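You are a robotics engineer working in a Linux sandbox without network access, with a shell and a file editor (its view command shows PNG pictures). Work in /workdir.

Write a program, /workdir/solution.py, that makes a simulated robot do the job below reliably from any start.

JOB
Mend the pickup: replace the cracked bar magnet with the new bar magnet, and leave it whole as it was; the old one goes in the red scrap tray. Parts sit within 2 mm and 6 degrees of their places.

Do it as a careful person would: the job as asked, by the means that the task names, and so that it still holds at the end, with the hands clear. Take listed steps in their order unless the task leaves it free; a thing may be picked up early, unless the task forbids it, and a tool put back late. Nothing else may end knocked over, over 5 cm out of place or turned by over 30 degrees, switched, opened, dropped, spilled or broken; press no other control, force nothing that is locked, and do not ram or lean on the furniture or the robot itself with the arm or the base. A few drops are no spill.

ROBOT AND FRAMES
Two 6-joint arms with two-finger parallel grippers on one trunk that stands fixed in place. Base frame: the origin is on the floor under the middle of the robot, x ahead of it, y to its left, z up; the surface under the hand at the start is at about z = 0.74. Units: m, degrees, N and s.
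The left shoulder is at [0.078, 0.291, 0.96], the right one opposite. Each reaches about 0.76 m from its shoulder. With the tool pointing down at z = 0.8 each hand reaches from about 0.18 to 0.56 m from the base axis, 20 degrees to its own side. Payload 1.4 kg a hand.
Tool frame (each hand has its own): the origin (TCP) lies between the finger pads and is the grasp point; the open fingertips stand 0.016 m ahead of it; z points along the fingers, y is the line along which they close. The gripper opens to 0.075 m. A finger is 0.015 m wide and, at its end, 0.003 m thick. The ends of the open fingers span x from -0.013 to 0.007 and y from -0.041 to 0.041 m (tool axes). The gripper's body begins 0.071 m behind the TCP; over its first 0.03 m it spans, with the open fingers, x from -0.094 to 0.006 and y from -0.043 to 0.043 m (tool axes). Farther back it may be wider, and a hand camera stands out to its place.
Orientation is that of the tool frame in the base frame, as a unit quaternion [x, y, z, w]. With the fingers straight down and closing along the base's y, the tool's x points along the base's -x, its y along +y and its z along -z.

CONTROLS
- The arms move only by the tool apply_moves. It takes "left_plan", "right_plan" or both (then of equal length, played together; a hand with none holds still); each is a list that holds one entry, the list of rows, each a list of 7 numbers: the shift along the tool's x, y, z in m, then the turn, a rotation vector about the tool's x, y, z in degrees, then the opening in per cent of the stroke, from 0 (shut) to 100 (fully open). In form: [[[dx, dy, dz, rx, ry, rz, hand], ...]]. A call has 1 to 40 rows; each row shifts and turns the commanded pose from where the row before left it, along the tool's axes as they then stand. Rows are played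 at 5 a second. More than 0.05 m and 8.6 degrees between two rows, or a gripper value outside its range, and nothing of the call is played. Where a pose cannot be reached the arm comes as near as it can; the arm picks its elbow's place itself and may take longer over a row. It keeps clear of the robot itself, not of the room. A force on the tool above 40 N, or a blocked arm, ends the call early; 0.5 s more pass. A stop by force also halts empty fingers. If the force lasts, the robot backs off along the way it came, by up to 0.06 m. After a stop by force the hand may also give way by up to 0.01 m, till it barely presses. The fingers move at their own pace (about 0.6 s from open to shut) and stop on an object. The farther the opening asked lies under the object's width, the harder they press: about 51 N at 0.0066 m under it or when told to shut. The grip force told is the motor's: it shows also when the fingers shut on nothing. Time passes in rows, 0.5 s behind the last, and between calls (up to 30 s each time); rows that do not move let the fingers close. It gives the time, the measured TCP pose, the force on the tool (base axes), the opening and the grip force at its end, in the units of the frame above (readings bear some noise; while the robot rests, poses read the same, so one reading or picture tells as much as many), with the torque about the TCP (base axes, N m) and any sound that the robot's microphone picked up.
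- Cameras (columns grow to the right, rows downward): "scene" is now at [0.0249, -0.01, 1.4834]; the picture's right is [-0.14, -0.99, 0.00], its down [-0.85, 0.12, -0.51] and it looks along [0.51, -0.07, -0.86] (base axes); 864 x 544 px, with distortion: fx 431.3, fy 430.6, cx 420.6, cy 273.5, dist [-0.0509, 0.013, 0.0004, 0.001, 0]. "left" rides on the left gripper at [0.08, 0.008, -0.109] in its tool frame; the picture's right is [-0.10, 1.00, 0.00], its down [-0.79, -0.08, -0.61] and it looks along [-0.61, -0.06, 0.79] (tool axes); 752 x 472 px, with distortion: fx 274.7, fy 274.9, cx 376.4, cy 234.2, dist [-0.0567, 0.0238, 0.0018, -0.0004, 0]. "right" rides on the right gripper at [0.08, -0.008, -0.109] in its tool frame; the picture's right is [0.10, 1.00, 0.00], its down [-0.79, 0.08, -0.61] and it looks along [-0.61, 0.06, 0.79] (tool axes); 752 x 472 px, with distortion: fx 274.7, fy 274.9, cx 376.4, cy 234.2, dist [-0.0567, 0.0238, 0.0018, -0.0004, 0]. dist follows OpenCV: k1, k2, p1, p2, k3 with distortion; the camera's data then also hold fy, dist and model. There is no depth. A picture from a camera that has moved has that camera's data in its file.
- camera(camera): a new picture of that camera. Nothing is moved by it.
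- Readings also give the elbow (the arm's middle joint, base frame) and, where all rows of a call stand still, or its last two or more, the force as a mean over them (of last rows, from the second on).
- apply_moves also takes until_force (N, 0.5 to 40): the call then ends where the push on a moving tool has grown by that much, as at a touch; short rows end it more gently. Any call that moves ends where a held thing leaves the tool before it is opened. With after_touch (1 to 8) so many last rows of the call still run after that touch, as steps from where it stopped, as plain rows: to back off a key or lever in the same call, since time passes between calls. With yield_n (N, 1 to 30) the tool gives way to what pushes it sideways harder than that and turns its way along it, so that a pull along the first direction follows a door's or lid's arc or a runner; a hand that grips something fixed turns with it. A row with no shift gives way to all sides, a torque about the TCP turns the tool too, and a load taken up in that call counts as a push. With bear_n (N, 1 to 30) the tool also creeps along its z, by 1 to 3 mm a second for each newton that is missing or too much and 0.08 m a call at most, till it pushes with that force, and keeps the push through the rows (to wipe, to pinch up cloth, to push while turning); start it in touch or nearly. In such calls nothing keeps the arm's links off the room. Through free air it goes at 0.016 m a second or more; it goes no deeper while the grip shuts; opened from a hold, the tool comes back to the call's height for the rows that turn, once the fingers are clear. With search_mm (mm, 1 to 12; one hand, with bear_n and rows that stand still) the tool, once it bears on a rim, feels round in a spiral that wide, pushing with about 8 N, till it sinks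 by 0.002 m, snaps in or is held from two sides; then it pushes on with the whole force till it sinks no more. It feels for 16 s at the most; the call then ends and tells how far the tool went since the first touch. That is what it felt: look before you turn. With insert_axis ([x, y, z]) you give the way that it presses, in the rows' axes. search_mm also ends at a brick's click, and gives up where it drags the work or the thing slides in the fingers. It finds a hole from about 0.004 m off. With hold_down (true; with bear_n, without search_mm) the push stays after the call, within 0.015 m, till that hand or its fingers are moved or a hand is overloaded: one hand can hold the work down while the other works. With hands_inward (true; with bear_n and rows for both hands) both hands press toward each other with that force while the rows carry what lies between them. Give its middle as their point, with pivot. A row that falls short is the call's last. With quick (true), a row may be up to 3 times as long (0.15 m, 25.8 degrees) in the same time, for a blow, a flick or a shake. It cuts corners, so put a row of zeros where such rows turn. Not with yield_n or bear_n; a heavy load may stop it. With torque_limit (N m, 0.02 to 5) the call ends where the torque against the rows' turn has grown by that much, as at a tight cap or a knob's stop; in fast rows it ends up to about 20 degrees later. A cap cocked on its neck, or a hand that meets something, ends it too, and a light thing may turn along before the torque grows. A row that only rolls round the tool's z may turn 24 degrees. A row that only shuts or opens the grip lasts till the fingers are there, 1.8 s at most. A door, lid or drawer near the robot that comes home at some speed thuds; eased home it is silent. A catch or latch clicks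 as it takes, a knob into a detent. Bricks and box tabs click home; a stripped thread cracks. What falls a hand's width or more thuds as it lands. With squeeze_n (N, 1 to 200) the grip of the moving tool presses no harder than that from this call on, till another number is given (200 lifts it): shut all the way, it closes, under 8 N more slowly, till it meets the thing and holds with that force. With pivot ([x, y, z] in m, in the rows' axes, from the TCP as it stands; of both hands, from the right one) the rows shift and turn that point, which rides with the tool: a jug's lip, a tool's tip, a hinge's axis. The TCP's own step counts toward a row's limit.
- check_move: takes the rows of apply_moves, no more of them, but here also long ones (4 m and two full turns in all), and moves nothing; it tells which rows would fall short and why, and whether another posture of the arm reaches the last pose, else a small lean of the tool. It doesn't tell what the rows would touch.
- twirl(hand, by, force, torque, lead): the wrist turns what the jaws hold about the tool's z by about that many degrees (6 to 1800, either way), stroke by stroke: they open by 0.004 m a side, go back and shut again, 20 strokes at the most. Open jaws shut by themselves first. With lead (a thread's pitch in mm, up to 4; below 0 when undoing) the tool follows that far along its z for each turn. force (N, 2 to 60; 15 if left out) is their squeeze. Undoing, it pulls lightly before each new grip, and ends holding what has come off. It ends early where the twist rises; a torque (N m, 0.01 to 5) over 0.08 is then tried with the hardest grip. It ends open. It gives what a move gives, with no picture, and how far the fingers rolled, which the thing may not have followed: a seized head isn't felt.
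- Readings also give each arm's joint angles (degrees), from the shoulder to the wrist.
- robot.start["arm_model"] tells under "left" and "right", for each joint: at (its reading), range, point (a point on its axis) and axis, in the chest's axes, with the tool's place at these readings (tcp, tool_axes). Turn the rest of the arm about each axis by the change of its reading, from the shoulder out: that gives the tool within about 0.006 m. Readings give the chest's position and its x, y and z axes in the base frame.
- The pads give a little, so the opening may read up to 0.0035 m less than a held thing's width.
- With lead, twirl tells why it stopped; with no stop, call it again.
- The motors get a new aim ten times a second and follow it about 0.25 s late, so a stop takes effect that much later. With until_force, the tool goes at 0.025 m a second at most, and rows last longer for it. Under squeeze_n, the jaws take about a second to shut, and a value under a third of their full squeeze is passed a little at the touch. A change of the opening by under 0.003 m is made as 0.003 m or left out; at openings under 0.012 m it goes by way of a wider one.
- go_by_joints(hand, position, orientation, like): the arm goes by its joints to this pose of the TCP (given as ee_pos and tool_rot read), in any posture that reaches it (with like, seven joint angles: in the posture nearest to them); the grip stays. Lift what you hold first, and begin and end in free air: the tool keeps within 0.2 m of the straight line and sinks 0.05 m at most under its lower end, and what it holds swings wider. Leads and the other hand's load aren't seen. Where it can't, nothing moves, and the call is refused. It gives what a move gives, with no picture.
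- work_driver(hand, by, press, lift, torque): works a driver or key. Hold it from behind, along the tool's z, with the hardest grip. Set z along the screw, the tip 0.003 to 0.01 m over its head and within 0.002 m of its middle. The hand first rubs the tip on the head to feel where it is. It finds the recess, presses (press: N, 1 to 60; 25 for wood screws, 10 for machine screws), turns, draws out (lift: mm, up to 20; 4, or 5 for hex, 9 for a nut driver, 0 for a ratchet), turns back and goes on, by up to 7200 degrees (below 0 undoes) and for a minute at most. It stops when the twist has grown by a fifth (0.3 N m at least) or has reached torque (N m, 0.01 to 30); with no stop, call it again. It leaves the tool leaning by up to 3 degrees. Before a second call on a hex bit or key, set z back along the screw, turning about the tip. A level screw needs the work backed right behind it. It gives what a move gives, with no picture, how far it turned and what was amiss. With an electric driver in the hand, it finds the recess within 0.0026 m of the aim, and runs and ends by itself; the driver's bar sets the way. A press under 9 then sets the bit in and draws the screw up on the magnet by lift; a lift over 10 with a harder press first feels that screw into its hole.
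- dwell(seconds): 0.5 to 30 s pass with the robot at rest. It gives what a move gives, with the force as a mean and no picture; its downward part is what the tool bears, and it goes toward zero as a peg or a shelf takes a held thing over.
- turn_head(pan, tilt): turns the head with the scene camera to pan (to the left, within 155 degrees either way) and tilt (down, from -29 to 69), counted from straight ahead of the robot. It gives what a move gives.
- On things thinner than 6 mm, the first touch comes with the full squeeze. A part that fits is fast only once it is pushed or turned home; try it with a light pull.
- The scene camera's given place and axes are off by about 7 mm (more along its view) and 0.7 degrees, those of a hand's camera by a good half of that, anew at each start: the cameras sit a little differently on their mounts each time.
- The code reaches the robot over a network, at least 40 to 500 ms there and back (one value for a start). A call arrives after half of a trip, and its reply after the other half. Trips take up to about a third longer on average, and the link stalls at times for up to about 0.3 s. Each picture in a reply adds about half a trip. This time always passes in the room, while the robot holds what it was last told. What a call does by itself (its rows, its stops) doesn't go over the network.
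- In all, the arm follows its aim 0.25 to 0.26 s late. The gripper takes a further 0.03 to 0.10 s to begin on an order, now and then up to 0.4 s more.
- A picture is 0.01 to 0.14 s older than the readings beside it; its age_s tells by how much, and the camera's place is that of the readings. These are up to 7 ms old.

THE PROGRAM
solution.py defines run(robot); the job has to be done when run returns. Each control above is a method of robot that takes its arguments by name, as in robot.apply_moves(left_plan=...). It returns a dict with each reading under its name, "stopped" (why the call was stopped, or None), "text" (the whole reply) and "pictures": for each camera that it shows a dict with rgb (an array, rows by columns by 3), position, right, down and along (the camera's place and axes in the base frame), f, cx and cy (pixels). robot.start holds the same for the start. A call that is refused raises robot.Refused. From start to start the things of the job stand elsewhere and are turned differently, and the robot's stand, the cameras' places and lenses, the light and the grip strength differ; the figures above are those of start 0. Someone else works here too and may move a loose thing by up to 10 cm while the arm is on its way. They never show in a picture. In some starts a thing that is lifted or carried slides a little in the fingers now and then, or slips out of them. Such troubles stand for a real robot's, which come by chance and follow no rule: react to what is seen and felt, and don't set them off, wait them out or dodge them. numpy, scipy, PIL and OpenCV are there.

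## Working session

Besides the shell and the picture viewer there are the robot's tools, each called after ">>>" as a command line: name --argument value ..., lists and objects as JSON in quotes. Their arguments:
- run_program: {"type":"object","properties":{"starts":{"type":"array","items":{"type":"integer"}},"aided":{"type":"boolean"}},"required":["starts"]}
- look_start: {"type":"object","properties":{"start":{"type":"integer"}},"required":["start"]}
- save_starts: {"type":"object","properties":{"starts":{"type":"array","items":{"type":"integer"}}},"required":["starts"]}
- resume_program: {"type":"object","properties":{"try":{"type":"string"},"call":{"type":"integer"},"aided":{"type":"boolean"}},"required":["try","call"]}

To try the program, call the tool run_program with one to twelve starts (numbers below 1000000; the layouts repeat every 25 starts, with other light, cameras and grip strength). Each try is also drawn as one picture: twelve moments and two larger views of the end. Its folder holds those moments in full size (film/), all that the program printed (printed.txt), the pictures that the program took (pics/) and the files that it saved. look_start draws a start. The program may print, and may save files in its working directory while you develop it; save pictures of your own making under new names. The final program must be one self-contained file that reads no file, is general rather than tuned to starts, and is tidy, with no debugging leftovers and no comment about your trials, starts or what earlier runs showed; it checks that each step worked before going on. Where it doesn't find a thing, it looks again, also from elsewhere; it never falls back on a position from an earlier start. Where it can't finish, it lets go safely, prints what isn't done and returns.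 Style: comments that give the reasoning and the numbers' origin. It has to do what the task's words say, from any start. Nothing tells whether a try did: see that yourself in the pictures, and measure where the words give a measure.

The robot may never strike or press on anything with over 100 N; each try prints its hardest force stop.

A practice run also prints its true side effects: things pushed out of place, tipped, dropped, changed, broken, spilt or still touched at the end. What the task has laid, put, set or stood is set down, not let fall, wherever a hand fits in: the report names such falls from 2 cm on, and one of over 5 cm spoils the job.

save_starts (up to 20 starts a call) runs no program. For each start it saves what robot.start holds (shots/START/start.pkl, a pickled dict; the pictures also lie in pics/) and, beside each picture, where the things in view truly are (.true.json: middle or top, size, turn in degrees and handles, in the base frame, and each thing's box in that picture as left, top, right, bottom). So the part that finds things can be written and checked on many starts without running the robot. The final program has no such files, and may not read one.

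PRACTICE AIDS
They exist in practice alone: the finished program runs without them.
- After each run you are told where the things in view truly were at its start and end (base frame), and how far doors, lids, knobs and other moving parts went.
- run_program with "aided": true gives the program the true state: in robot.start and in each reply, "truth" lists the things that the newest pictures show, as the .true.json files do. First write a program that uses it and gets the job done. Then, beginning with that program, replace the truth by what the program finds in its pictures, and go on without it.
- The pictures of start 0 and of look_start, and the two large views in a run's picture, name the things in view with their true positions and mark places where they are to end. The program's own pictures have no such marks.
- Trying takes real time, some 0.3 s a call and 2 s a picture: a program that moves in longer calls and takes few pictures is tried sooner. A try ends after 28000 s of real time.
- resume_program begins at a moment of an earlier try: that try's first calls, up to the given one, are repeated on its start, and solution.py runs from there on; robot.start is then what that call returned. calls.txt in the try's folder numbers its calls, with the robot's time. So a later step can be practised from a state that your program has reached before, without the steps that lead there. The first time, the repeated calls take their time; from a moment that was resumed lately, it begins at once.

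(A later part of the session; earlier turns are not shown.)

```bash
cd /workdir && cat src/e_survey.py
```

```text
# ---------------------------------------------------------------- things on the table, by their colours

class Survey:
    """A picture, sorted by colour and searched for things that lie on the table."""

    CELL = 2 * MM
    ORIGIN = np.array([0.05, -0.6])  # the map covers all that the arms can reach
    SIZE = (450, 650)
    CELLS = np.indices(SIZE).reshape(2, -1).T * CELL + ORIGIN

    def __init__(self, picture, whole_table=False):
        self.picture = picture
        red, green, blue = cv2.split(cv2.GaussianBlur(picture.rgb, (0, 0), 0.7) + 4)
        warmth, yellow, light = np.log(2 * red / (green + blue)), np.log(green / blue), red + green + blue
        # The teal table top fills most of the space before the robot; other colours are taken against it.
        grid = np.mgrid[:picture.size[0]:6, :picture.size[1]:6].reshape(2, -1).T
        outward = (np.abs(picture.on_level(grid, TABLE) - (0.48, 0.05)) / (0.18, 0.35)).max(1)
        ahead = tuple(grid[outward < max(1, np.percentile(outward, 3))].T[::-1])
        warmth = warmth - np.percentile(warmth[ahead], 20)
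        yellow = yellow - np.median(yellow[ahead][warmth[ahead] < 0.1])
        self.light = light = light / np.median(light[ahead][warmth[ahead] < 0.1])
        # In warmth, grey then lies at 0.3 to 0.45, cream at 0.5 to 0.6, the board's wood at 0.8 and red at 1.1.
        self.bare = (warmth < 0.15) & (light > 0.3) & (light < 1.7)
        self.other = ~self.bare
        if whole_table:  # then the room round it is left out
            self.other &= self.filled(cv2.convexHull(cv2.findNonZero(self.largest(self.bare).astype(np.uint8))))
        self.solid = self.other & (warmth > 0.24)  # unlike the table in deep shade
        self.red = self.other & (warmth > 0.65) & (yellow < 0.23)
        self.dull = self.other & ~self.red
        self.copper = self.dull & (warmth > 0.95)
        plain = self.other & (warmth < 0.69)
        self.cream = plain & ((yellow > 0.17) | (red > 254))  # overexposed, it turns white
        self.grey = plain & (~self.cream | (light < 0.6) & (yellow < 0.25))  # rust is as yellow, but darker
        self.tint = warmth + yellow  # under 0.36 for the new magnet, over 0.48 for the rusty one
        self.unclaimed = np.ones(light.shape, bool)
        for shape, pose, margin in picture.in_front:
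            self.claim(shape, pose, 1 + int(margin * picture.focal[0] / norm((pose - picture.pose)[:3, 3])))

    @staticmethod
    def largest(mask):
        mask = cv2.morphologyEx(mask.astype(np.uint8), cv2.MORPH_OPEN, np.ones((5, 5)))
        _, labels, stats, _ = cv2.connectedComponentsWithStats(mask, connectivity=4)
        return labels == 1 + stats[1:, cv2.CC_STAT_AREA].argmax()

    def pixels(self, pose, points):
        """The rows and columns at which these points show."""
        return tuple(np.clip(self.picture.project(pose, points).round(), 0, self.picture.size - 1).astype(int).T[::-1])

    def filled(self, outline, grow=0):
        inside = cv2.fillConvexPoly(np.zeros(self.light.shape, np.uint8), outline, 1)
        return cv2.dilate(inside, np.ones((2 * grow + 1,) * 2)) > 0

    def silhouette(self, corners, pose, grow=0):
        pixels = np.clip(self.picture.project(pose, corners).round(), -1e4, 1e4)
        return self.filled(cv2.convexHull(pixels.astype(np.int32)), grow)

    def colour(self, name):
        if name == "bobbin":
            return self.grey & (self.light < 0.85) | self.copper
        return self.cream if name == "cover" else self.grey & (self.light < 1.15)

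    def claim(self, shape, pose, grow=1):
        for low, high, _ in shape.pieces:
            self.unclaimed &= ~self.silhouette(np.r_[low, high], pose, grow)

    def along(self, values, pose, shape):
        """The values along the middle line of a part's top."""
        return values[self.pixels(pose, np.linspace((-0.022, 0, shape.size[2]), (0.022, 0, shape.size[2]), 60))]

    def poles_show(self, cover):
        """Whether pole screws fill the cover's holes; they are half as bright as its top, empty holes a tenth."""
        holes, top = (self.light[self.pixels(cover, np.array([(x, y, 22) for x, _ in POLES]) * MM)] for y in (0, 7))
        return np.median(holes / top) > 0.2

    def from_above(self, mask, height=0.0):
        """A mask of the picture as a map (rows along x, columns along y) at a height over the table."""
        pixels = self.picture.project(np.eye(4), np.c_[self.CELLS, np.full(len(self.CELLS), TABLE + height)])
        return cv2.remap(mask.astype(np.float32), pixels.reshape(*self.SIZE, 2).astype(np.float32), None,
                         cv2.INTER_LINEAR)

    def patches(self, mask, half_x, half_y, height, count, near=None):
        """The poses at which an oblong of this size is best filled by the mask, with the table round it."""
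        filled = self.from_above(mask & self.unclaimed, height)
        empty = self.from_above(self.bare + 0.6 * (self.other & ~mask), height)
        reach = int((np.hypot(half_x, half_y) + 0.02) / self.CELL)
        x, y = np.mgrid[-reach:reach + 1, -reach:reach + 1] * self.CELL
        best, yaws = np.zeros(self.SIZE), np.zeros(self.SIZE)
        for yaw in np.arange(-180, 0, 6) * DEG:
            out = np.maximum(np.abs(x * np.cos(yaw) + y * np.sin(yaw)) - half_x,
                             np.abs(y * np.cos(yaw) - x * np.sin(yaw)) - half_y)
            inside, around = out < 0, (out > 0.004) & (out < 0.014)
            score = (cv2.filter2D(filled, -1, inside / inside.sum())
                     * (0.2 + 0.8 * cv2.filter2D(empty, -1, around / around.sum())))
            yaws[score > best] = yaw
            best = np.maximum(best, score)
        if near is not None:
            best *= (norm(self.CELLS - near, axis=1) < 0.12).reshape(self.SIZE)
        found = []
        while len(found) < count and best.max() > 0.25:
            cell = np.unravel_index(best.argmax(), self.SIZE)
            found.append((flat(*(self.ORIGIN + np.multiply(cell, self.CELL)), yaws[cell]), best.max()))
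            cv2.circle(best, (int(cell[1]), int(cell[0])), int(half_x / self.CELL), 0, -1)
        return found

    def find(self, shape, mask, least=0.55):
        """The pose of an upright thing of this shape and colour, or None; its pixels then count as taken."""
        half_x, half_y, height = shape.size
        doubt = spread(8, 6, 0.5, 0.2, 0.2, 4)
        if shape is LEAFLET:  # only the strip along its front foot lies near the table
            half_y, height, doubt = 0.02, 0, spread(12, 12, 5, 0.4, 0.4, 2)
        best, best_merit = None, 0
        for pose, fill in self.patches(mask, half_x, half_y, min(height, 0.03) / 2, 3):
            if pose[:2, 1] @ pose[:2, 3] < 0:  # y is to point away from the robot
                pose = turned(pose, 2)
            pose, match = self.picture.locate(shape, pose, doubt, 30)
            shown = self.picture.shows(pose, shape.points).mean()  # a scrap of an outline fits almost anywhere
            if match > least and shown > 0.4 and match * fill > best_merit:
                best, best_merit = levelled(pose), match * fill
        if best is not None:
            self.claim(shape, best)
        return best

    def overlap(self, shape, pose, mask):
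        """The shares of the shape's silhouette, and of a band round it, that the mask covers."""
        inside, near, far = (self.silhouette(shape.corners, pose, grow) & self.unclaimed for grow in (0, 2, 7))
        return [mask[area].sum() / (1 + area.sum()) for area in (inside, far & ~near)]

    def fallen(self, name, mask, near, settled):
        """Guesses at a part that has fallen: which way up it lies, its pose, and how well that fits.

        An outline hardly tells a part's tilt and distance, so these are taken from how it would come to rest."""
        starts = [(UPRIGHT, 0), (ON_SIDE, 0), (ON_SIDE, 2), (UPSIDE_DOWN, 0)][:len(PARTS[name]) + 1]
        for spot, _ in self.patches(mask, *PARTS[name][UPRIGHT].size[:2], 0.015, 3, near):
            for way, quarters in starts:
                shape, level = PARTS[name][way], turned(spot, quarters)
                for doubt in spread(9, 9, 1.5, 1, 1, 7), spread(3.6, 3.6, 0.6, 0.4, 0.4, 3):
                    level, match = self.picture.locate(shape.close, level, doubt, 20)
                fits = [(levelled(level), match)]
                for pose in turned(spot, quarters), level:
                    for doubt in spread(9, 9, 5, 8, 8, 10), spread(4, 4, 2, 4, 4, 4), spread(2, 2, 1, 2, 2, 2):
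                        pose, match = self.picture.locate(shape.close, settled(shape, pose), doubt, 20)
                    fits.append((pose, match))
                for pose, match in fits:
                    inside, around = self.overlap(shape, pose, mask)
                    yield way, pose, pose is fits[0][0], match * inside * (1 - around / 2)
```

```bash
cd /workdir && cat src/f_bench.py
```

```text
# ---------------------------------------------------------------- what is where, and how to get at it

STEEP = 70 * DEG  # a part that is being turned over is stood on its end at this angle
TIPPED = 50 * DEG  # one on its side is tipped so far; the cover, the tallest, falls over from 38 degrees on


class Grasp:
    """One way to hold a part, or to press on its top: with which arm, and the tool's pose in the part's frame."""

    def __init__(self, arm, shape, quarters, lean, offset, on_top=False):
        self.arm, self.shape, self.quarters, self.lean, self.offset = arm, shape, quarters, lean, offset
        self.on_top, self.by_ends = on_top, quarters % 2 == 1
        # The fingertips go 13 mm down the part's sides, which for the magnet and the bobbin is all the way.
        self.tips = shape.size[2] if on_top else max(0.7 * MM, shape.size[2] - 13 * MM)
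        # A fingertip's lowest corner lies 16 mm ahead of the TCP and 6.4 mm toward the camera.
        height = self.tips + 16 * MM * np.cos(lean) + 6.4 * MM * np.sin(lean)
        self.pose = turned(frame((offset, 0, 0)), quarters) @ tool_pose((-10 * MM * np.sin(lean), 0, height), 0, lean)
        self.looks = HELD_COVER if shape is COVER else shape.close
        self.width = 2 * shape.size[0 if self.by_ends else 1]
        # Round the magnet the fingers open only so far that their tips stay over the 30 mm baseplate. One that
        # seems to lie on its side may yet lie flat, 12 mm wide.
        self.opening = 0 if on_top else max(self.width, 12 * MM) + (9 if shape is MAGNET else 14) * MM
        # Flat pads leave a part free only to slide along them and to turn about their common axis.
        self.free = np.array((0, 1, 1, 1, 0, 0) if self.by_ends else (1, 0, 1, 0, 1, 0))
        self.slide = np.where(self.free, spread(*[1.5] * 6), spread(0.25, 0.25, 0.25, 0.4, 0.4, 0.4))
        hand = whole_hand(self.opening).points[::4]
        self.outline = apply(self.pose, hand)
        self.floor = TABLE + np.where(hand[:, 2] > -0.02, -5, 8) * MM  # only the fingertips may meet the table


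@cache
def grasps(arm, shape, on_top=False):
    """An arm's grasps: in the middle, toward either end, and by the ends if the fingers open that far."""
    aside = 0.55 * shape.size[0]
    ways = [(0, 0)] + [(0, aside), (0, -aside)] * (not on_top) + [(1, 0)] * int(on_top or shape.size[0] < 0.03)
    return [Grasp(arm, shape, quarters + half, lean * DEG, offset, on_top)
            for quarters, offset in ways for half in (0, 2) for lean in range(10, 46, 5)]


class Bench:
    """The places of all things, and plans to move a part among them."""

    def __init__(self, arms):
        self.arms = arms
        self.place = {"body": np.eye(4)}
        self.way = dict.fromkeys(PARTS, UPRIGHT)
        self.seated = [CRACKED, "bobbin", "cover"]  # the parts in the pickup, from the bottom up
        self.failures = Counter()  # how often each grasp has been tried in vain
        self.room = None  # a map of how far the bare table reaches round each spot

    def shape(self, name):
        return pickup(*self.seated) if name == "pickup" else THINGS.get(name) or PARTS[name][self.way[name]]

    def seat(self, name):
        return raised(self.place["pickup"], SEATS[name])

    def loose(self):
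        return [name for name in PARTS if name in self.place and name not in self.seated]

    def askew(self, name):
        """Whether a loose part lies on anything but the table."""
        return name not in self.seated and not np.allclose(self.place[name][2], (0, 0, 1, TABLE))

    def over(self, name, pose):
        return bool((np.abs((inv(self.place[name]) @ pose)[:2, 3]) < self.shape(name).size[:2]).all())

    def gap(self, points, *names):
        """The least distance of these points from all things but the named; seated parts count with the pickup."""
        return min(self.shape(name).distance(apply(inv(pose), points)) for name, pose in self.place.items()
                   if name not in names and name not in self.seated)

    def settler(self, name):
        """A function that lets a shape down onto the other things where it is, tilting so as to lie lowest."""
        heights = np.zeros(np.multiply(Survey.SIZE, 2), np.float32)  # over the table, in cells of 1 mm
        for other in {"pickup", "tray", "rest", *self.loose()} & set(self.place) - {name}:
            solids = [apply(self.place[other], np.r_[low, high]) for low, high, edges in self.shape(other).pieces
                      if "hollow" not in edges and (low != high).any()]
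            for corners in sorted(solids, key=lambda corners: corners[:, 2].max()):
                cells = ((corners[:, :2] - Survey.ORIGIN) / MM).round().astype(np.int32)
                cv2.fillConvexPoly(heights, cv2.convexHull(cells[:, ::-1].copy()), corners[:, 2].max() - TABLE)
        angles = np.arange(-42, 43, 3) * DEG  # beyond that, it lies another way up
        tilts = Rotation.from_rotvec([(roll, pitch, 0) for roll in angles for pitch in angles]).as_matrix()

        def settled(shape, pose):
            middle = shape.size * (0, 0, 0.5)
            spot = flat(*apply(pose, middle)[:2], heading(pose))
            points = (shape.points - middle) @ (spot[:3, :3] @ tilts).transpose(0, 2, 1)
            cells = ((points[..., :2] + spot[:2, 3] - Survey.ORIGIN) / MM).round().astype(int)
            lifts = (heights[tuple(np.clip(cells, 0, np.subtract(heights.shape, 1)).T)].T - points[..., 2]).max(1)
            spot[:3, :3] = spot[:3, :3] @ tilts[lifts.argmin()]
            return raised(spot, lifts.min()) @ frame(-middle)

        return settled

    def in_seat(self, name, pose):
        return norm((pose - self.seat(name))[:3, 3]) < MM

    def effort(self, name, grasp, pose):
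        """How awkward it is to take or leave the part at this pose; infinite if it cannot be done."""
        tool, outline, nested = pose @ grasp.pose, apply(pose, grasp.outline), self.in_seat(name, pose)
        if (outline[:, 2] < grasp.floor).any() or (nested and (grasp.by_ends or grasp.offset)):
            return np.inf
        angles = grasp.arm.reach(tool)
        if angles is None:
            return np.inf
        spare = np.abs(grasp.arm.limits - angles[:, None]).min()
        motor = apply(tool @ grasp.arm.motor(angles), MOTOR.points[::4])
        gap = min(self.gap(outline[grasp.outline[:, 2] > 4 * MM], name, "pickup" if nested else name),
                  # The wrist also has to get there from above, and its place is known half as well.
                  self.gap(np.r_[motor, motor + (0, 0, 0.05)], name) / 2)
        # The hand's seen pose may yet differ by some degrees and millimetres from the planned one.
        if spare < 8 or gap < 3 * MM:
            return np.inf
        # A nearly straight elbow or wrist moves the hand unevenly.
        lean, straight = grasp.lean / DEG, max(0, 55 - angles[2], 100 - 2 * angles[2]) + max(0, 5 - angles[3])
        return (max(lean / 10, lean / 3 - 7) + (straight + max(0, 20 - spare)) / 4
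                + max(0, 0.02 - gap) / (3 * MM) + 3 * bool(grasp.by_ends or grasp.offset) + self.failures[grasp])

    def options(self, name, poses, among=None, on_top=False):
        """For each grasp that serves at one of these poses: the least effort, and that pose; easiest first."""
        if among is None:
            among = [grasp for arm in self.arms for grasp in grasps(arm, self.shape(name), on_top)]
        found = {}
        for grasp in among:
            effort, pose = min(((self.effort(name, grasp, pose), pose) for pose in poses),
                               key=lambda option: option[0], default=(np.inf, None))
            if effort < np.inf:
                found[grasp] = effort, pose
        return dict(sorted(found.items(), key=lambda item: item[1][0]))

    def rim(self, name):
        """Points round a part, 3 mm up."""
        half_x, half_y, _ = self.shape(name).size / MM
        rim = ring(half_x, half_y, 3, half_y)
        return np.vstack([rim + share * (np.roll(rim, 1, 0) - rim) for share in (0, 0.25, 0.5, 0.75)])

    def room_at(self, points):
        return self.room[tuple(((points[:, :2] - Survey.ORIGIN) / Survey.CELL).astype(int).T)].min()

    def free_spots(self, name, near, yaw, apart=10):
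        """Poses on the table that leave room for the fingers round the part, the nearest first.

        They lie so many cells of the map apart."""
        rim = self.rim(name)
        cells = np.argwhere(self.room[::apart, ::apart] > 0.045) * apart * Survey.CELL + Survey.ORIGIN
        for x, y in cells[norm(cells - near, axis=1).argsort()]:
            points = apply(flat(x, y, yaw), rim)
            if self.room_at(points) > 0.03 and self.gap(points, name) > (0.028 if name in (NEW, CRACKED) else 0.035):
                yield flat(x, y, yaw)

    def handy_spots(self, name, count, sides=(0,)):
        """Free spots at all headings: in the middle, where both arms reach well, or before either shoulder."""
        return [spot for side in sides for yaw in np.arange(8) * np.pi / 4
                for spot in islice(self.free_spots(name, np.array([0.38, 0.2 * side]), yaw, 15), count)]

    def goals(self, name, target, takes):
        """The poses at which a part may be left in the "pickup", in the "tray" or on the "table"."""
        half_x, half_y, height = self.shape(name).size
        if target == "pickup":  # only the magnet is the same either way round
            return [turned(self.seat(name), quarters) for quarters in ((0, 2) if name == NEW else (0,))]
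        if target == "tray":
            return [turned(raised(self.place["tray"], 4 * MM), eighths / 2) for eighths in range(8)]
        if target == "upright":  # tilted about an edge, so that the part comes down on its underside at the spot
            if self.way[name] == ON_SIDE:
                tilt = frame((0, -height / 2, 0), (-TIPPED, 0, 0)) @ frame((0, -half_y, 0))
            else:
                tilt = frame((half_x, 0, 0), (0, STEEP - np.pi, 0)) @ frame((half_x, 0, -height))
            return [turned(spot @ tilt, quarters) for spot in self.handy_spots(name, 3, (0, *ENDS))
                    for quarters in ((0,) if self.way[name] == ON_SIDE else (0, 2))]
        # Toward the robot, where the table is open and the arms reach best, and toward the arm's own side. The
        # cover goes farthest aside, so that it is not in the way of the parts that come after it.
        pose, easiest = self.place[name], list(takes)[:12]
        side = 1 if all(grasp.arm.hand == "left" for grasp in easiest[:1]) else -1
        near = pose[:2, 3] + (-0.1, side * (0.2 if name == "cover" else 0.07))
        spots = (spot for spot in self.free_spots(name, near, heading(pose))
                 if any(self.effort(name, grasp, spot) < 5 + 3 * bool(grasp.offset) for grasp in easiest))
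        return list(islice(spots, 6))

    def plan(self, name, target, held=None):
        """The grasp and the goal for bringing a part to its target, or None.

        Where no grasp serves well at both ends, the goal is a spot on the table from which one does."""
        takes = {held: (0, None)} if held else self.options(name, [self.place[name]])
        if not takes:
            return None
        leaves = self.options(name, self.goals(name, target, takes), takes if target == "table" else None)
        plans = [(takes[grasp][0] + leaves[grasp][0], grasp, leaves[grasp][1]) for grasp in takes if grasp in leaves]
        if not any(effort < 9 for effort, _, _ in plans):
            takes, leaves = ({grasp: options[grasp][0] for grasp in list(options)[:8]} for options in (takes, leaves))
            for spot in self.handy_spots(name, 12):
                there = self.options(name, [spot], [*takes, *leaves])
                onward = 0 if target == "table" else min(
                    (leaves[grasp] + there[grasp][0] for grasp in leaves if grasp in there), default=np.inf)
                plans += [(takes[grasp] + there[grasp][0] + onward, grasp, spot)
                          for grasp in takes if grasp in there and onward < np.inf]
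        return min(plans, key=lambda plan: plan[0])[1:] if plans else None

    def plan_drag(self, name):
        """How to press on a part that no grasp gets at, and the shift that drags it clear of the other things."""
        pose, rim = self.place[name], self.rim(name)
        presses, plans = list(self.options(name, [pose], on_top=True).items())[:6], []
        for eighths in np.arange(16) / 2:
            way = turned(self.place["pickup"], eighths / 2)[:3, 0]
            shifts = [frame(way * length) for length in np.arange(0, 0.1, 0.005)]
            gaps = [self.gap(apply(shift @ levelled(pose), rim), name) for shift in shifts]
            for k, shift in enumerate(shifts):
                if gaps[k] < min(gaps[0], 2 * MM) - MM:
                    break
                if k > 4 and k % 2 and self.room_at((shift @ pose)[None, :3, 3]) > 0.01:
                    # A short drag is best, one that ends well clear of other things, and one toward the middle.
                    cost = k / 4 - min(gaps[k], 0.03) / (2 * MM) + abs((shift @ pose)[1, 3]) / 0.05
                    plans += [(effort + self.effort(name, press, shift @ pose) + cost, press, shift)
                              for press, (effort, _) in presses]
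        effort, *plan = min(plans, key=lambda plan: plan[0], default=[np.inf])
        if effort == np.inf:
            raise Trouble(f"neither hand can get at the {name}")
        return plan

    def route(self, arm, goal, outline, *names):
        """The ways up, across and down to the goal, as low as the things in between allow.

        If it can, the way across also passes over any loose thing, in case one has been moved. It may bow
        toward the robot, to keep the wrist off the sill."""
        best, widest, last = None, 2 * MM, arm.reach_toward(goal)
        if last is None:
            raise Trouble(f"the {arm.hand} arm does not reach {goal[:3, 3].round(3)}")
        for height in *np.arange(0.035, 0.2, 0.01), 0.02:
            start, end = (raised(pose, max(0, TABLE + height - apply(pose, outline)[:, 2].min()))
                          for pose in (arm.pose, goal))
            up, rise = arm.line(arm.pose, start, arm.angles) or [arm.angles], arm.line(goal, end, last)
            if rise is None:
                continue
            down = [*rise[-2::-1], last]
            straight = np.linspace(up[-1], rise[-1], 4 + int(np.abs(rise[-1] - up[-1]).max() / 2))
            bow = np.sin(np.linspace(0, np.pi, len(straight)))[:, None] * (0, -5, 8, -3, 0, 0)
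            for across in (straight, straight + bow):
                swept = np.vstack([apply(arm.corrected(arm.forward(angles)[0]),
                                         np.r_[outline, apply(arm.motor(angles), MOTOR.points[::4])])
                                   for angles in across])
                gap = min(swept[:, 2].min() - TABLE, self.gap(swept[swept[:, 2] < TABLE + 0.3], *names))
                if gap > widest:
                    best, widest = [way for way in (up, across, down) if len(way) > 1], gap + 0.5 * MM
                if gap > 0.015:  # on its way the arm strays by up to about a centimetre
                    return best
        if best is None:
            raise Trouble(f"there is no clear way for the {arm.hand} hand")
        return best
```

```bash
cd /workdir && sed -n 1,330p src/g_job.py
```

```text
# ---------------------------------------------------------------- the job

SQUEEZE = 20  # N: holds the cover against its snap, and is gentle on the winding and the cracked magnet
FAR = spread(10, 10, 8, 2.5, 2.5, 3)  # how far a thing may be from where a hand expects it after a long move
NEAR = spread(2.5, 2.5, 2.5, 1, 1, 1)  # and after a short one


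class Job:
    """The steps of the repair, and the choice of the next one."""

    def __init__(self, robot):
        self.robot = robot
        self.arms = [Arm(robot, "left"), Arm(robot, "right")]
        self.bench = Bench(self.arms)
        self.held = None  # the name of the part in a hand, its grasp, and its pose in the tool frame
        self.sighted = set()  # which arm has seen which thing from close by
        self.unsure = {}  # the parts that may lie in any way, each with the pose at which it was last known
        self.in_vain = {name: [] for name in PARTS}  # which way up and where each part was when a hand missed it
        self.fitted = set()  # the parts that a hand has put home; one that fell into its seat is not trusted

    def doubt(self, name):
        """The part is to be looked for before the work goes on."""
        self.unsure.setdefault(name, self.bench.place[name])
        if name in self.bench.seated:
            self.bench.seated.remove(name)

    # ------------------------------------------------------------ getting about

    @staticmethod
    def aside(arm):
        """Where an arm is out of the head's view of the table, and out of the other arm's way."""
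        return tool_pose((0.235, 0.35 if arm.hand == "left" else -0.35, 1.0), 0, 10 * DEG)

    def withdraw(self, but=None):
        for arm in self.arms:
            if arm is not but and norm((self.aside(arm) - arm.pose)[:3, 3]) > 0.05:
                self.travel(arm, self.aside(arm))

    def travel(self, arm, goal):
        """Bring the hand, with what it holds, past all known things to the goal."""
        outline, names = whole_hand(round(arm.opening, 3)).points[::4], []
        if self.held:
            name, grasp, hold = self.held
            outline, names = np.r_[outline, apply(hold, grasp.shape.points[::2])], [name]
        for way in self.bench.route(arm, goal, outline, *names):
            arm.follow(way)

    def landmark(self, pose, within):
        """The pickup or the tray, if it stands so near to this pose."""
        distance, name = min((norm((self.bench.place[name] - pose)[:2, 3]), name) for name in ("pickup", "tray"))
        return name if distance < within else None

    def approach(self, arm, goal):
        """Travel; on a first visit to the pickup or the tray, stop short and learn how the hand stands there."""
        self.withdraw(but=arm)
        mark = self.landmark(goal, 0.05)
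        if mark and (arm.hand, mark) not in self.sighted:
            self.travel(arm, frame(0.2 * (self.aside(arm) - goal)[:3, 3]) @ goal)
            self.sight(arm, self.see_held(arm) if self.held else arm.look(), mark, 1.5 * FAR)
        self.travel(arm, goal)

    @staticmethod
    def back_off(arm, distance):
        """Draw the hand up along its pads, so that they pass by what lies between them."""
        way = np.array([0, 0, 1.0]) - arm.pose[2, 1] * arm.pose[:3, 1]
        arm.move(frame(distance * way / norm(way)) @ arm.pose)

    # ------------------------------------------------------------ looking from the head

    def head_views(self):
        """Surveys of the table: straight on, and then from other angles for as long as they are asked for."""
        for pan, tilt in [(3, 56), (15, 50), (-12, 62)]:
            self.robot.turn_head(pan=pan, tilt=tilt)
            picture = Picture(self.robot.camera(camera="scene")["pictures"]["scene"])
            for arm in self.arms:
                picture.in_front += [(whole_hand(0.075), arm.pose, 0.02),
                                     (MOTOR, arm.pose @ arm.motor(arm.angles), 0.02)]
            yield Survey(picture, whole_table=True)

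    def may_be_bobbin(self, pose):
        """Whether what looks like a magnet there may be a flange of the bobbin, if that lies awry."""
        near = {name for name in self.bench.loose() if norm((pose - self.bench.place[name])[:2, 3]) < 0.04}
        return not near & {NEW, CRACKED} and "bobbin" in near | set(self.unsure)

    def find_all(self, view):
        """The poses of the things that the head sees on the table."""
        bench, found = self.bench, {}
        if "pickup" in bench.place:  # its board is screwed to the table
            view.claim(bench.shape("pickup"), bench.place["pickup"])
        else:
            found["pickup"] = view.find(bench.shape("pickup"), view.dull)
        found["leaflet"] = view.find(LEAFLET, view.other)
        found["tray"] = view.find(TRAY_OUTLINE, view.red, 0.3)  # nothing else is red
        # Parts that are believed to be in the pickup are sought too, but it takes a good match to overrule that.
        for name in "cover", "bobbin":
            least = 0.3 if name in self.unsure else 0.72 if name in bench.seated else 0.55
            found[name] = view.find(PARTS[name][UPRIGHT], view.colour(name), least)
        found["rest"] = view.find(REST, view.dull & (view.light > 1.1))
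        # The magnets differ by their rust; near the border between the two tints, the likelier one is meant.
        poses = [view.find(MAGNET, view.colour(NEW), 0.75) for _ in range(2)]
        magnets = sorted(((np.median(view.along(view.tint, pose, MAGNET)), pose) for pose in poses
                          if pose is not None and not self.may_be_bobbin(pose)), key=lambda magnet: magnet[0])
        rusty = 0.42 + 0.08 * ((NEW not in bench.seated) - (CRACKED in bench.loose()))
        names = [NEW, CRACKED] if len(magnets) == 2 else [CRACKED if tint > rusty else NEW for tint, _ in magnets]
        found.update(zip(names, (pose for _, pose in magnets)))
        return {name: pose for name, pose in found.items() if pose is not None}

    def survey(self):
        """Bring the places of all things up to date; a part that cannot be seen is left to a hand's camera."""
        bench = self.bench
        missing = {"pickup", "leaflet", "tray", "rest", NEW} - set(bench.place) | {"tray", *bench.loose()}
        for view in self.head_views():
            bare = view.bare.copy()
            for name, pose in self.find_all(view).items():
                if name in PARTS:  # it will not stay there, so it is left off the map of the table
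                    bare |= view.silhouette(PARTS[name][UPRIGHT].corners, pose, 3)
                old = bench.place.setdefault(name, pose)
                if name in PARTS and (bench.way[name] != UPRIGHT or old[2, 3] != TABLE):
                    self.doubt(name)
                bench.place[name] = pose if name == "leaflet" else aligned(pose, old)
                missing.discard(name)
            bare = cv2.morphologyEx(view.from_above(bare), cv2.MORPH_CLOSE, np.ones((4, 4))) > 0.5
            bench.room = cv2.distanceTransform(np.pad(bare, 1).astype(np.uint8), cv2.DIST_L2, 5)[1:-1, 1:-1] * view.CELL
            if missing <= set(self.unsure):
                break
        if never_seen := {"pickup", "tray", NEW} & missing - set(bench.place):
            raise Trouble("the head's camera does not find the " + ", ".join(never_seen))
        for name in missing & set(PARTS):
            self.doubt(name)
        for name in bench.seated:
            bench.place[name] = bench.seat(name)
        if "sill" not in bench.place:
            bench.place["sill"] = view.picture.locate(SILL, bench.place["pickup"], spread(6, 6, 2, 0.3, 0.3, 1), 15)[0]

    # ------------------------------------------------------------ looking from a hand

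    def sight(self, arm, picture, name, doubt):
        """Find a thing in a hand's picture, and learn from it how the hand truly stands."""
        shape, expected = self.bench.shape(name), self.bench.place[name]
        wider, colour = 2 * doubt, None
        if name in PARTS:  # by its edges alone, another part or an end of the board might pass for it
            view = Survey(picture)
            colour = (view.cream if name == "cover" else view.grey | view.colour(name)) | ~view.unclaimed
            wider = np.minimum(wider, FAR)
        elif name == "pickup" and self.unsure:  # there is no telling what lies in it
            shape = BARE_BOARD
        tilts = (1, 1, 1, 0.05, 0.05, 1) if shape.size[1] < 8 * MM else 1  # so narrow a thing does not tell them
        afresh = doubt[0] > 5 * MM

        def believable(pose, match):
            if name in PARTS:  # in the hand's shadow its edges are faint, but it still stands out by its colour
                inside, around = view.overlap(shape, pose, view.solid & colour)
                match = max(match, inside - 2 * around - 0.25)
            # A faint fit will do if it bears out the one before; where a thing is gone, the match is under 0.2.
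            least = 0.48 if afresh or norm((pose - expected)[:3, 3]) > 5 * MM else 0.35
            off_level = abs((expected @ inv(pose) @ arm.pose - arm.reading)[2, 3])
            return match > least and off_level < 0.025  # no hand is read farther off than that

        pose, match = picture.locate(shape, expected, doubt * tilts, 100 if afresh else 10, colour)
        if match < 0.62:  # right fits mostly reach this; wrong ones stay under it
            again = picture.locate(shape, expected, wider * tilts, 200, colour)
            if again[1] > match + 0.03:
                pose, match = again
        if name in PARTS and not self.bench.askew(name) and not believable(pose, match):
            # Stronger edges beside it may have drawn the search away from the patch of its colour.
            for spot, fill in view.patches(view.colour(name), *shape.size[:2], shape.size[2] / 2, 2, expected[:2, 3]):
                if fill > 0.7 and norm((spot - expected)[:2, 3]) < 0.02:
                    pose, match = picture.fit(shape, aligned(spot, expected), expected, doubt * tilts)
        if not believable(pose, match):
            raise Trouble(f"the {arm.hand} hand does not see the {name} where it was")
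        # The pickup is fixed, and the tray is taken to be unless it is farther off than a hand can be.
        if name != "pickup" and (name != "tray" or norm((pose - expected)[:2, 3]) > 0.03):
            place = levelled(pose) @ inv(levelled(expected)) @ expected
            self.bench.place[name] = np.vstack([place[:2], expected[2:]])
        arm.learn_pose(self.bench.place[name] @ inv(pose) @ arm.pose)
        picture.move(arm.pose @ arm.mount)
        self.sighted.add((arm.hand, name))

    def see_held(self, arm, close=False):
        """A picture from the hand that holds a part, from which the part's place in the fingers is kept up.

        Close over the pickup, which mirrors and hides the part, only a plain slide is believed."""
        name, grasp, hold = self.held
        picture, pose = arm.look(), arm.pose @ hold
        if abs(arm.opening - grasp.width) > 4.5 * MM:
            raise Trouble(f"the {name} is not in the fingers as it should be")
        match = picture.fit(grasp.looks, pose, pose, 0.02 * NEAR, (1.5,))[1]
        # One picture hardly tells a part's distance, so it is first taken to have sunk and swung by its weight.
        searches = [(np.minimum(2 * grasp.slide, spread(0.25, 0.25, 3, 3, 3, 0.4)), 15, 0.08),
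                    (3 * grasp.slide, 45, 0.15)]
        for doubt, guesses, margin in searches:
            slid, better = picture.locate(grasp.looks, arm.pose @ hold, doubt, guesses)
            if (slid - arm.pose @ hold)[2, 3] > 0.5 * MM:  # nothing slides upward, so it has slid lengthwise
                slid, better = picture.locate(grasp.looks, arm.pose @ hold, grasp.slide * (3, 3, 0.1, 3, 3, 3), guesses)
            if better > max(match + margin, 0.62 if close else 0.45):
                pose, match = slid, better
            if close or match > 0.68:
                break
        self.held = name, grasp, inv(arm.pose) @ pose
        picture.in_front.append((grasp.shape, pose, 1.5 * MM))
        return picture

    def seen_in_seat(self, view, name):
        """How well a hand's view shows this part in its seat: over 0.45 if it is there, under 0.4 if not.

        Its colour counts for little, since the baseplate mirrors and the parts may glare."""
        shape = PARTS[name][UPRIGHT]
        pose, match = view.picture.locate(shape.close, self.bench.seat(name), spread(0.7, 0.7, 0.7, 0.5, 0.5, 1), 10)
        return match - 0.2 * (0.75 - view.overlap(shape, pose, view.colour(name))[0])

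    def make_out(self, picture, name):
        """Guesses from a hand's picture at a fallen part: their merit, which way up it lies, and its pose."""
        bench, view = self.bench, Survey(picture)
        mask = view.colour(name).copy()
        alike = {"rest"} if name == "cover" else set(bench.loose()) - {"cover", name}  # things of its colour
        for other in (alike | {NEW} if name == CRACKED else alike) & set(bench.place):
            mask &= ~view.silhouette(bench.shape(other).corners, bench.place[other], 2)
        # It can be in its seat only if that was free, and if it was last known close by.
        free = (len(bench.seated) <= WHOLE.index(NEW if name == CRACKED else name)
                and norm((self.unsure[name] - bench.seat(name))[:2, 3]) < 0.08)
        shown = picture.shows(bench.seat(name), PARTS[name][UPRIGHT].points).mean()
        guesses = [(free * shown * self.seen_in_seat(view, name), UPRIGHT, bench.seat(name))]
        for way, pose, level, fit in view.fallen(name, mask, bench.place[name][:2, 3], bench.settler(name)):
            # Each half of it must rest on something, and to lie askew it must lean on something.
            points = PARTS[name][way].points
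            halves = [apply(pose, points[points[:, axis] * side > 0]) for axis in (0, 1) for side in ENDS]
            rest = [min(half[:, 2].min() - TABLE, bench.gap(half, name)) for half in halves]
            if not level and bench.gap(apply(pose, points), name) > 5 * MM:
                continue
            back = inv(bench.place["pickup"])
            hidden = bench.shape("pickup").hides((back @ picture.pose)[:3, 3], apply(back @ pose, points), -2 * MM)
            if name == "bobbin" and way != ON_SIDE:  # only its bright pole screws tell top from bottom
                way = UPRIGHT if np.ptp(view.along(view.light, pose, BOBBIN)) > 0.35 else UPSIDE_DOWN
            odds = level - (way == ON_SIDE and name != "cover")  # a thin part seldom stays on its edge
            guesses.append((fit * (1 - hidden.mean()) + 0.1 * odds - np.mean(np.square(rest)) / 0.012 ** 2, way, pose))
        return [guess for guess in guesses if guess[0] > 0.3]

    def inspect(self, name):
        """Look from close by, and from more sides if need be, how a part has come to lie."""
        bench, guesses = self.bench, []
        bench.way[name], places = UPRIGHT, (bench.place[name], self.unsure[name])
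        # Which way up it lies shows best from its end on a magnet, and from its long side on the other parts.
        for quarters in (0, 1) if name in (NEW, CRACKED) else (1, 0):
            for rough in places:
                above = turned(levelled(rough, TABLE + 0.09), quarters)
                views = list(bench.options(name, [above]))
                if not views or any(merit > 0.6 for merit, _, _ in guesses):
                    continue
                arm, bench.place[name] = views[0].arm, rough
                self.approach(arm, above @ views[0].pose)
                arm.set_opening(0.075)
                picture = arm.look()
                if mark := self.landmark(above, 0.13):
                    with suppress(Trouble):  # the part may hide it
                        self.sight(arm, picture, mark, FAR)
                for merit, way, pose in self.make_out(picture, name):  # a guess that has misled counts for less
                    tries = sum(way == how and norm((pose - where)[:3, 3]) < 0.015 for how, where in self.in_vain[name])
                    guesses.append((merit - 0.1 * min(tries, 3), way, pose))
        if not guesses:  # the next search is to begin elsewhere
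            self.unsure[name] = levelled(self.unsure[name]) @ frame((0.1, 0, 0), (0, 0, 2.4))
            raise Trouble(f"the {name} cannot be found")
        _, way, pose = max(guesses, key=lambda guess: guess[0])
        before = self.unsure.pop(name)
        bench.way[name], bench.place[name] = way, pose if way == ON_SIDE else aligned(pose, before)
        if bench.in_seat(name, pose):
            bench.seated.append(name)
        elif name == CRACKED and bench.over("tray", pose) and pose[2, 3] < TABLE + 0.015:
            del bench.place[name]

    # ------------------------------------------------------------ taking hold

    @staticmethod
    def steer(arm, look, goal, entry, aside):
        """Line the hand up, to within aside, for passing at the height entry over the pose that look() gives."""
        arm.poise(goal, arm.slanted(raised(goal, entry), 0.024))
        for step in range(14):
            goal = look()
            gate = raised(goal, entry)
            height = arm.pose[2, 3] - gate[2, 3]
            miss = norm((arm.slanted(gate, height) - arm.pose)[:2, 3])
            # A turn about the upright counts by what it does to a part's ends, 30 mm out.
            miss = np.hypot(miss, 0.03 * twist(goal @ inv(arm.pose))[5])
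            if MM < height < 0.012 and miss < aside * (1 + step / 12):  # the longer it takes, the less is asked
                return goal
            # Steps that all lead downward keep the joints on one side of their play.
            drop = 9 * MM if miss < 2 * aside else 4 * MM
            arm.nudge(arm.slanted(gate, 0.014 if height < 4 * MM else max(height - drop, min(height, 6 * MM))))
        raise Trouble(f"the {arm.hand} hand does not settle over its goal")

    def reach_for(self, name, grasp):
        """Bring the fingers to their place at a part; returns whether their tips stand on what it lies on."""
        arm, bench = grasp.arm, self.bench

        def look(doubt=NEAR):
            self.sight(arm, arm.look(), "pickup" if name in bench.seated else name, doubt)
            return bench.place[name] @ grasp.pose

        entry = grasp.shape.size[2] - grasp.tips - 2 * MM  # from there on, the part is between the fingertips
        planned = bench.place[name]
        arm.set_opening(grasp.opening)
        self.approach(arm, raised(planned @ grasp.pose, entry + 0.047))
        goal, seen = look(FAR), bench.place[name]
        # If it seemed to have been moved there before, and the head saw that it had not, it is the hand that is off.
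        known = [planned] + [where for _, where in self.in_vain[name]]
        moved = all(norm((seen - where)[:2, 3]) > 0.025 for where in known)
        if moved and bench.effort(name, grasp, seen) > bench.effort(name, grasp, planned) + 2:
            raise Trouble(f"the {name} has been moved to where it has to be taken in another way")
        goal = self.steer(arm, look, goal, entry, 1.8 * MM)
        if grasp.on_top or (grasp.tips < MM and not (name == "bobbin" and name in bench.seated)):
            return arm.sink(goal, entry, 0.012) and not bench.askew(name)
        blocked = arm.sink(goal, entry, -3 * MM)
        for _ in range(4):
            goal = look()
            if blocked or arm.pose[2, 3] - goal[2, 3] < 1.2 * MM:
                break
            arm.nudge(raised(goal, -MM))
        if arm.pose[2, 3] - goal[2, 3] > 6 * MM:
            raise Trouble(f"the fingers do not get down the sides of the {name}")
        return False

    def pick(self, name, grasp):
        """Take a part, check by the opening that it is held, and lift it clear."""
        arm, bench = grasp.arm, self.bench
        grounded = self.reach_for(name, grasp)
        arm.set_opening(0, squeeze_n=SQUEEZE)
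        arm.relax()
        if name in (NEW, CRACKED) and abs(arm.opening - grasp.width) > 4 * MM:
            # A magnet's outline is much the same when it lies on its side; its width tells.
            bench.way[name] = UPRIGHT if bench.way[name] == ON_SIDE else ON_SIDE
            grasp = Grasp(arm, bench.shape(name), grasp.quarters, grasp.lean, grasp.offset)
```

```bash
cd /workdir && sed -n 330,624p src/g_job.py
```

```text
            grasp = Grasp(arm, bench.shape(name), grasp.quarters, grasp.lean, grasp.offset)
        if abs(arm.opening - grasp.width) > 4 * MM:
            arm.set_opening(grasp.opening)
            self.doubt(name)
            raise Trouble(f"the fingers missed the {name}")
        if name in bench.seated:
            self.sight(arm, arm.look(), "pickup", NEAR)
        # The pads have centred the part; along them it lies as it was last seen.
        offset = twist(grasp.pose @ inv(arm.pose) @ bench.place[name]) * grasp.free
        doubt = grasp.slide * (2, 2, 1, 1, 1, 1)
        if grounded:  # the fingertips tell its height; only the bobbin's pole screws tell it as well in a picture
            offset[2], doubt[2] = 0, (0.9 if grasp.shape is BOBBIN else 0.1) * MM
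        pose = arm.pose @ inv(grasp.pose) @ frame(offset[:3], offset[3:])
        if name in bench.seated:
            bench.seated.remove(name)
        else:
            picture = arm.look()
            fits = [picture.locate(grasp.looks, pose, doubt, 40)]
            if fits[0][1] < 0.35:  # it may have leant on something
                fits.append(picture.locate(grasp.looks, pose, grasp.slide * (3, 3, 3, 5, 5, 3), 100))
            pose = max(fits, key=lambda fit: fit[1])[0]
        self.held = name, grasp, inv(arm.pose) @ pose
        self.fitted.discard(name)
        # Straight up until the part is over the pins, 44 mm high; from the table, just off it.
        arm.move(raised(arm.pose, max(0.02, (TABLE + 0.06 - pose[2, 3]) * bench.over("pickup", pose))))
        self.see_held(arm)

    def drag(self, name, press, shift):
        """Pull a part out of a tight corner, with the shut fingers pressed on its top."""
        arm, bench = press.arm, self.bench
        self.reach_for(name, press)
        bench.place[name] = shift @ bench.place[name]
        self.doubt(name)
        arm.lag = arm.aim - arm.angles  # so that it goes on pressing
        arm.move(shift @ arm.pose, contact=True)
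        self.back_off(arm, 0.04)

    # ------------------------------------------------------------ putting down

    def let_go(self):
        """Take the pressure off, open the fingers, and draw them up past the part."""
        name, grasp, hold = self.held
        arm = grasp.arm
        arm.relax()
        self.bench.place[name] = levelled(arm.pose @ hold)
        arm.set_opening(grasp.opening)
        self.held = None
        self.back_off(arm, grasp.shape.size[2] + 0.02)

    def check_spot(self, view, goal):
        """Someone may have left a thing at the goal since the head saw it free; then it is taken off the map."""
        name, grasp, _ = self.held
        half_x, half_y, _ = grasp.shape.size / MM
        taken = cv2.erode((view.solid & view.unclaimed).astype(np.uint8), np.ones((7, 7)))  # no specks or scratches
        if taken[view.silhouette(ring(half_x + 12, half_y + 16, 3, 15), levelled(goal))].sum() > 20:
            beyond = norm(Survey.CELLS - goal[:2, 3], axis=1).reshape(Survey.SIZE) - 0.07
            self.bench.room = np.minimum(self.bench.room, beyond)
            raise Trouble(f"something lies where the {name} was to be set down")

    def lay_down(self, goal):
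        """Set the held part down on the table or in the tray; from a tilted goal it comes to lie the other way up."""
        name, grasp, _ = self.held
        arm, bench = grasp.arm, self.bench
        scrap, level = bench.over("tray", goal), goal[2, 2] > 0.99
        if scrap:
            within = inv(bench.place["tray"]) @ goal
            self.approach(arm, raised(goal, 0.045) @ inv(self.held[2]))
            self.sight(arm, self.see_held(arm), "tray", FAR)
            goal = bench.place["tray"] @ within
            arm.move(raised(goal, 0.02) @ inv(self.held[2]))
        else:
            self.travel(arm, raised(goal, 0.035) @ inv(self.held[2]))
            picture = self.see_held(arm)
            if level:  # otherwise the gripper hides the spot
                self.check_spot(Survey(picture), goal)
        tool = goal @ inv(self.held[2])
        arm.poise(tool, raised(tool, 0.01))
        if not arm.sink(tool, 8 * MM, 0.025):
            raise Trouble(f"nothing bears the {name}")
        if goal[2, 2] < 0:
            self.lean_over(arm, goal)
        self.let_go()
        if not level:
            return self.doubt(name)
        bench.place[name][2, 3] = goal[2, 3]
        self.sight(arm, arm.look(), name, FAR)
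        if scrap and bench.over("tray", bench.place[name]):
            del bench.place[name]

    def lean_over(self, arm, goal):
        """Lay a part that stands on its end down toward the hand; it swivels between the loosened pads."""
        _, grasp, hold = self.held
        start, corners = arm.pose, apply(arm.pose @ hold, grasp.shape.corners)
        foot, pads = corners[corners[:, 2].argmin()], apply(start, np.array([0, 0, 8 * MM]))
        axis = np.cross((0, 0, 1), goal[:3, 2])
        axis /= norm(axis)
        way = [arm.angles]
        for share in np.linspace(0.1, 1, 10):
            # The hand rises by half the angle meanwhile, which keeps the gripper's body off the table.
            swing, rise = (frame(turn=axis * share * angle) for angle in (STEEP - 4 * DEG, -STEEP / 2))
            pose = frame(foot + apply(swing, pads - foot)) @ rise @ frame(-pads) @ start
            way.append(arm.reach(pose, way[-1]))
            if way[-1] is None:
                raise Trouble(f"the {arm.hand} arm does not reach far enough to turn the part over")
        arm.set_opening(0, squeeze_n=3)
        arm.follow(way[1:], contact=True)

    def lower_into(self, seat):
        """Lower the held part into its seat, at another aim each time it lands on a rim; returns whether it is in."""
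        name, grasp, _ = self.held
        arm = grasp.arm
        # How high over its seat a part first meets what guides it: the spacers, the pins, the bobbin.
        entry = {MAGNET: 4.5 * MM, BOBBIN: 8 * MM, COVER: 18.6 * MM}[grasp.shape]
        # How likely the part fits at each spot round where it seems to; the hold is known least lengthwise.
        spots = np.mgrid[-4:4.1:0.2, -4:4.1:0.2].transpose(1, 2, 0) * MM
        chance = (1 + ((spots / (0.9 * MM, 0.5 * MM)) ** 2).sum(2) / 3) ** -2.5

        def look(doubt=NEAR):
            self.sight(arm, self.see_held(arm, doubt is NEAR), "pickup", doubt)
            return seat @ frame((*aimed, 0)) @ inv(self.held[2])

        self.approach(arm, raised(seat, entry + 0.035) @ inv(self.held[2]))
        for _ in range(5):
            aimed = spots.reshape(-1, 2)[cv2.GaussianBlur(chance, (0, 0), 3).argmax()]
            arm.sink(self.steer(arm, look, look(FAR), entry, 0.6 * MM), entry, 0.015)
            picture = arm.look()
            picture.in_front.append((grasp.shape, arm.pose @ self.held[2], 1.5 * MM))
            self.sight(arm, picture, "pickup", NEAR)
            landed = (inv(seat) @ arm.pose @ self.held[2])[:3, 3]
            if landed[2] < (2 if grasp.shape is MAGNET else 4) * MM and (name != "cover" or self.press_home(arm)):
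                return True
            hold = self.held[2]
            arm.move(raised(arm.pose, entry + 0.028 - landed[2]))
            self.see_held(arm)
            if landed[2] > entry + 5 * MM:  # that was no rim: something lies in the way
                break
            # It fits neither at the aim nor where it then slid to; the seats have 0.8 mm of play.
            apart, certainty = np.minimum(*(norm(spots - tried, axis=2) for tried in (aimed, landed[:2]))), 0.85
            swivel = twist(inv(hold) @ self.held[2])[4]
            if grasp.shape is MAGNET and abs(swivel) > 1.5 * DEG:  # the end that has risen lay on a spacer
                apart, certainty = np.maximum(0, (spots[..., 0] - aimed[0]) * np.sign(swivel)), 0.97
            chance *= 1 - certainty * np.exp(-(apart / (0.8 * MM)) ** 4)
        return False

    def insert(self, seat):
        """Put the held part into the pickup, let go of it, and look whether it sits right."""
        name, grasp, _ = self.held
        arm, bench = grasp.arm, self.bench
        if not self.lower_into(seat):
            if bench.seated:  # the fault may lie with the part under it
                self.doubt(bench.seated[-1])
            raise Trouble(f"the {name} does not go into its seat")
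        self.let_go()
        bench.seated.append(name)
        bench.place[name] = seat
        picture = arm.look()
        self.sight(arm, picture, "pickup", 2 * NEAR)
        view = Survey(picture)
        seen = self.seen_in_seat(view, name)
        if name != "bobbin" or seen > 0.56:  # a bobbin that has caught on its pins still matches by up to a half
            self.fitted.add(name)
        if seen < 0.42 or name not in self.fitted:
            self.doubt(name)
        elif name == "cover" and not view.poles_show(seat):
            self.doubt("bobbin")

    @staticmethod
    def press_home(arm):
        """Push the cover down ever harder; returns whether it was heard to snap on."""
        for force in 14, 18, 22, 26, 30:  # push fits take up to 30 N
            arm.bear(force, squeeze_n=2 * SQUEEZE)
            if snapped := "snap" in arm.reply["text"]:
                break
        arm.bear(1, squeeze_n=SQUEEZE)  # in the harder grip the cover's walls would pinch the bobbin
        return snapped

    # ------------------------------------------------------------ the order of work

    def next_move(self):
        """The part to move next and where to, or None when all is done."""
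        bench, seated = self.bench, self.bench.seated
        in_the_way = [name for name in bench.loose() if bench.askew(name) or name == CRACKED]
        if in_the_way or seated != WHOLE[:len(seated)]:
            name = (in_the_way or seated)[-1]
            return name, "tray" if name == CRACKED else "table"
        if seated and seated[-1] not in self.fitted:
            return seated[-1], "pickup"
        if seated == WHOLE:
            return None
        name = WHOLE[len(seated)]
        return name, "pickup" if bench.way[name] == UPRIGHT else "upright"

    def transfer(self, name, target):
        """Move a part to its target, or a step nearer to it."""
        bench = self.bench
        grasp, goal = bench.plan(name, target) or (None, None)
        try:
            if grasp is None:
                return self.drag(name, *bench.plan_drag(name))
            self.pick(name, grasp)
        except Trouble:
            bench.failures[grasp] += 1
            if not self.held:
                self.in_vain[name].append((bench.way[name], bench.place[name]))
                if len(self.in_vain[name]) > 1:  # it has not merely been moved
                    self.doubt(name)
            raise
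        if self.held[1] is not grasp:  # it lay another way up than it seemed to
            return self.take_stock()
        try:
            (self.insert if bench.in_seat(name, goal) else self.lay_down)(goal)
        except Trouble:
            bench.failures[grasp] += 1
            raise

    def begin(self):
        """Take the arms aside, survey the table, and learn from the first pictures how the hands stand."""
        pictures = [Picture(self.robot.start["pictures"][arm.hand], arm.pose @ arm.mount) for arm in self.arms]
        starts = [arm.reading for arm in self.arms]
        for arm in self.arms:
            arm.follow([arm.reach(self.aside(arm))])
        self.survey()
        shape, place = self.bench.shape("pickup"), self.bench.place["pickup"]
        for arm, picture, start in zip(self.arms, pictures, starts):
            picture.in_front = [(fingers(arm.opening), start, 2 * MM)]
            pose, match = picture.locate(shape, place, spread(20, 20, 20, 3.5, 3.5, 3.5), 120)
            if match > 0.6:
                arm.learn_pose(place @ inv(pose) @ start, start)

    def take_stock(self):
        """Empty the hands, take them aside and look over the table anew."""
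        if self.held:
            name, grasp, hold = self.held
            grasp.arm.play([grasp.arm.aim] * 4)  # time for empty fingers to shut
            self.bench.place[name] = levelled(grasp.arm.pose @ hold)
            if abs(grasp.arm.opening - grasp.width) > 4.5 * MM:
                self.held = None
                self.doubt(name)
            elif plan := self.bench.plan(name, "table", grasp):
                self.lay_down(plan[1])
            else:
                self.release()
        for arm in self.arms:
            if arm.pose[2, 3] < TABLE + 0.08:
                arm.set_opening(arm.opening + 4 * MM)
                self.back_off(arm, TABLE + 0.1 - arm.pose[2, 3])
        self.withdraw()
        self.survey()

    def release(self):
        """Lower the held part where it is until something bears it, and let it go."""
        name, grasp, _ = self.held
        grasp.arm.sink(grasp.arm.pose, 2 * MM, grasp.arm.pose[2, 3] - TABLE)
        self.let_go()
        self.doubt(name)

    def work(self):
        """Go on until a last look finds nothing left to do, or until there has been too much trouble."""
        first, troubles, checked = self.begin, [], False
        for _ in range(50):  # a job without mishaps takes about ten rounds
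            try:
                if first:
                    first()
                    first = None
                elif self.unsure:
                    self.inspect(next(iter(self.unsure)))
                elif move := self.next_move():
                    checked = False
                    self.transfer(*move)
                elif not checked:
                    first, checked = self.take_stock, True
                else:
                    return print("Done: the new magnet is in the pickup, and the cracked one is in the scrap tray.")
            except (*MISHAPS, self.robot.Refused) as trouble:
                troubles.append(str(trouble))
                first = self.take_stock
                if len(troubles) > 12:
                    break
        self.give_up(troubles)

    def give_up(self, troubles):
        """Set down what is held, clear the hands, and say what is left undone."""
        bench = self.bench
        with suppress(*MISHAPS, self.robot.Refused):
            if self.held:
                self.release()
            self.withdraw()
        undone = {"the cracked magnet is not in the scrap tray": CRACKED in [*bench.place, *bench.seated],
                  "the new magnet is not in the pickup": NEW not in bench.seated,
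                  "the pickup is not put together again": "cover" not in self.fitted or bench.seated != WHOLE}
        print("Not finished:", "; ".join([text for text in undone if undone[text]] + troubles[-1:]))


def run(robot):
    Job(robot).work()
```

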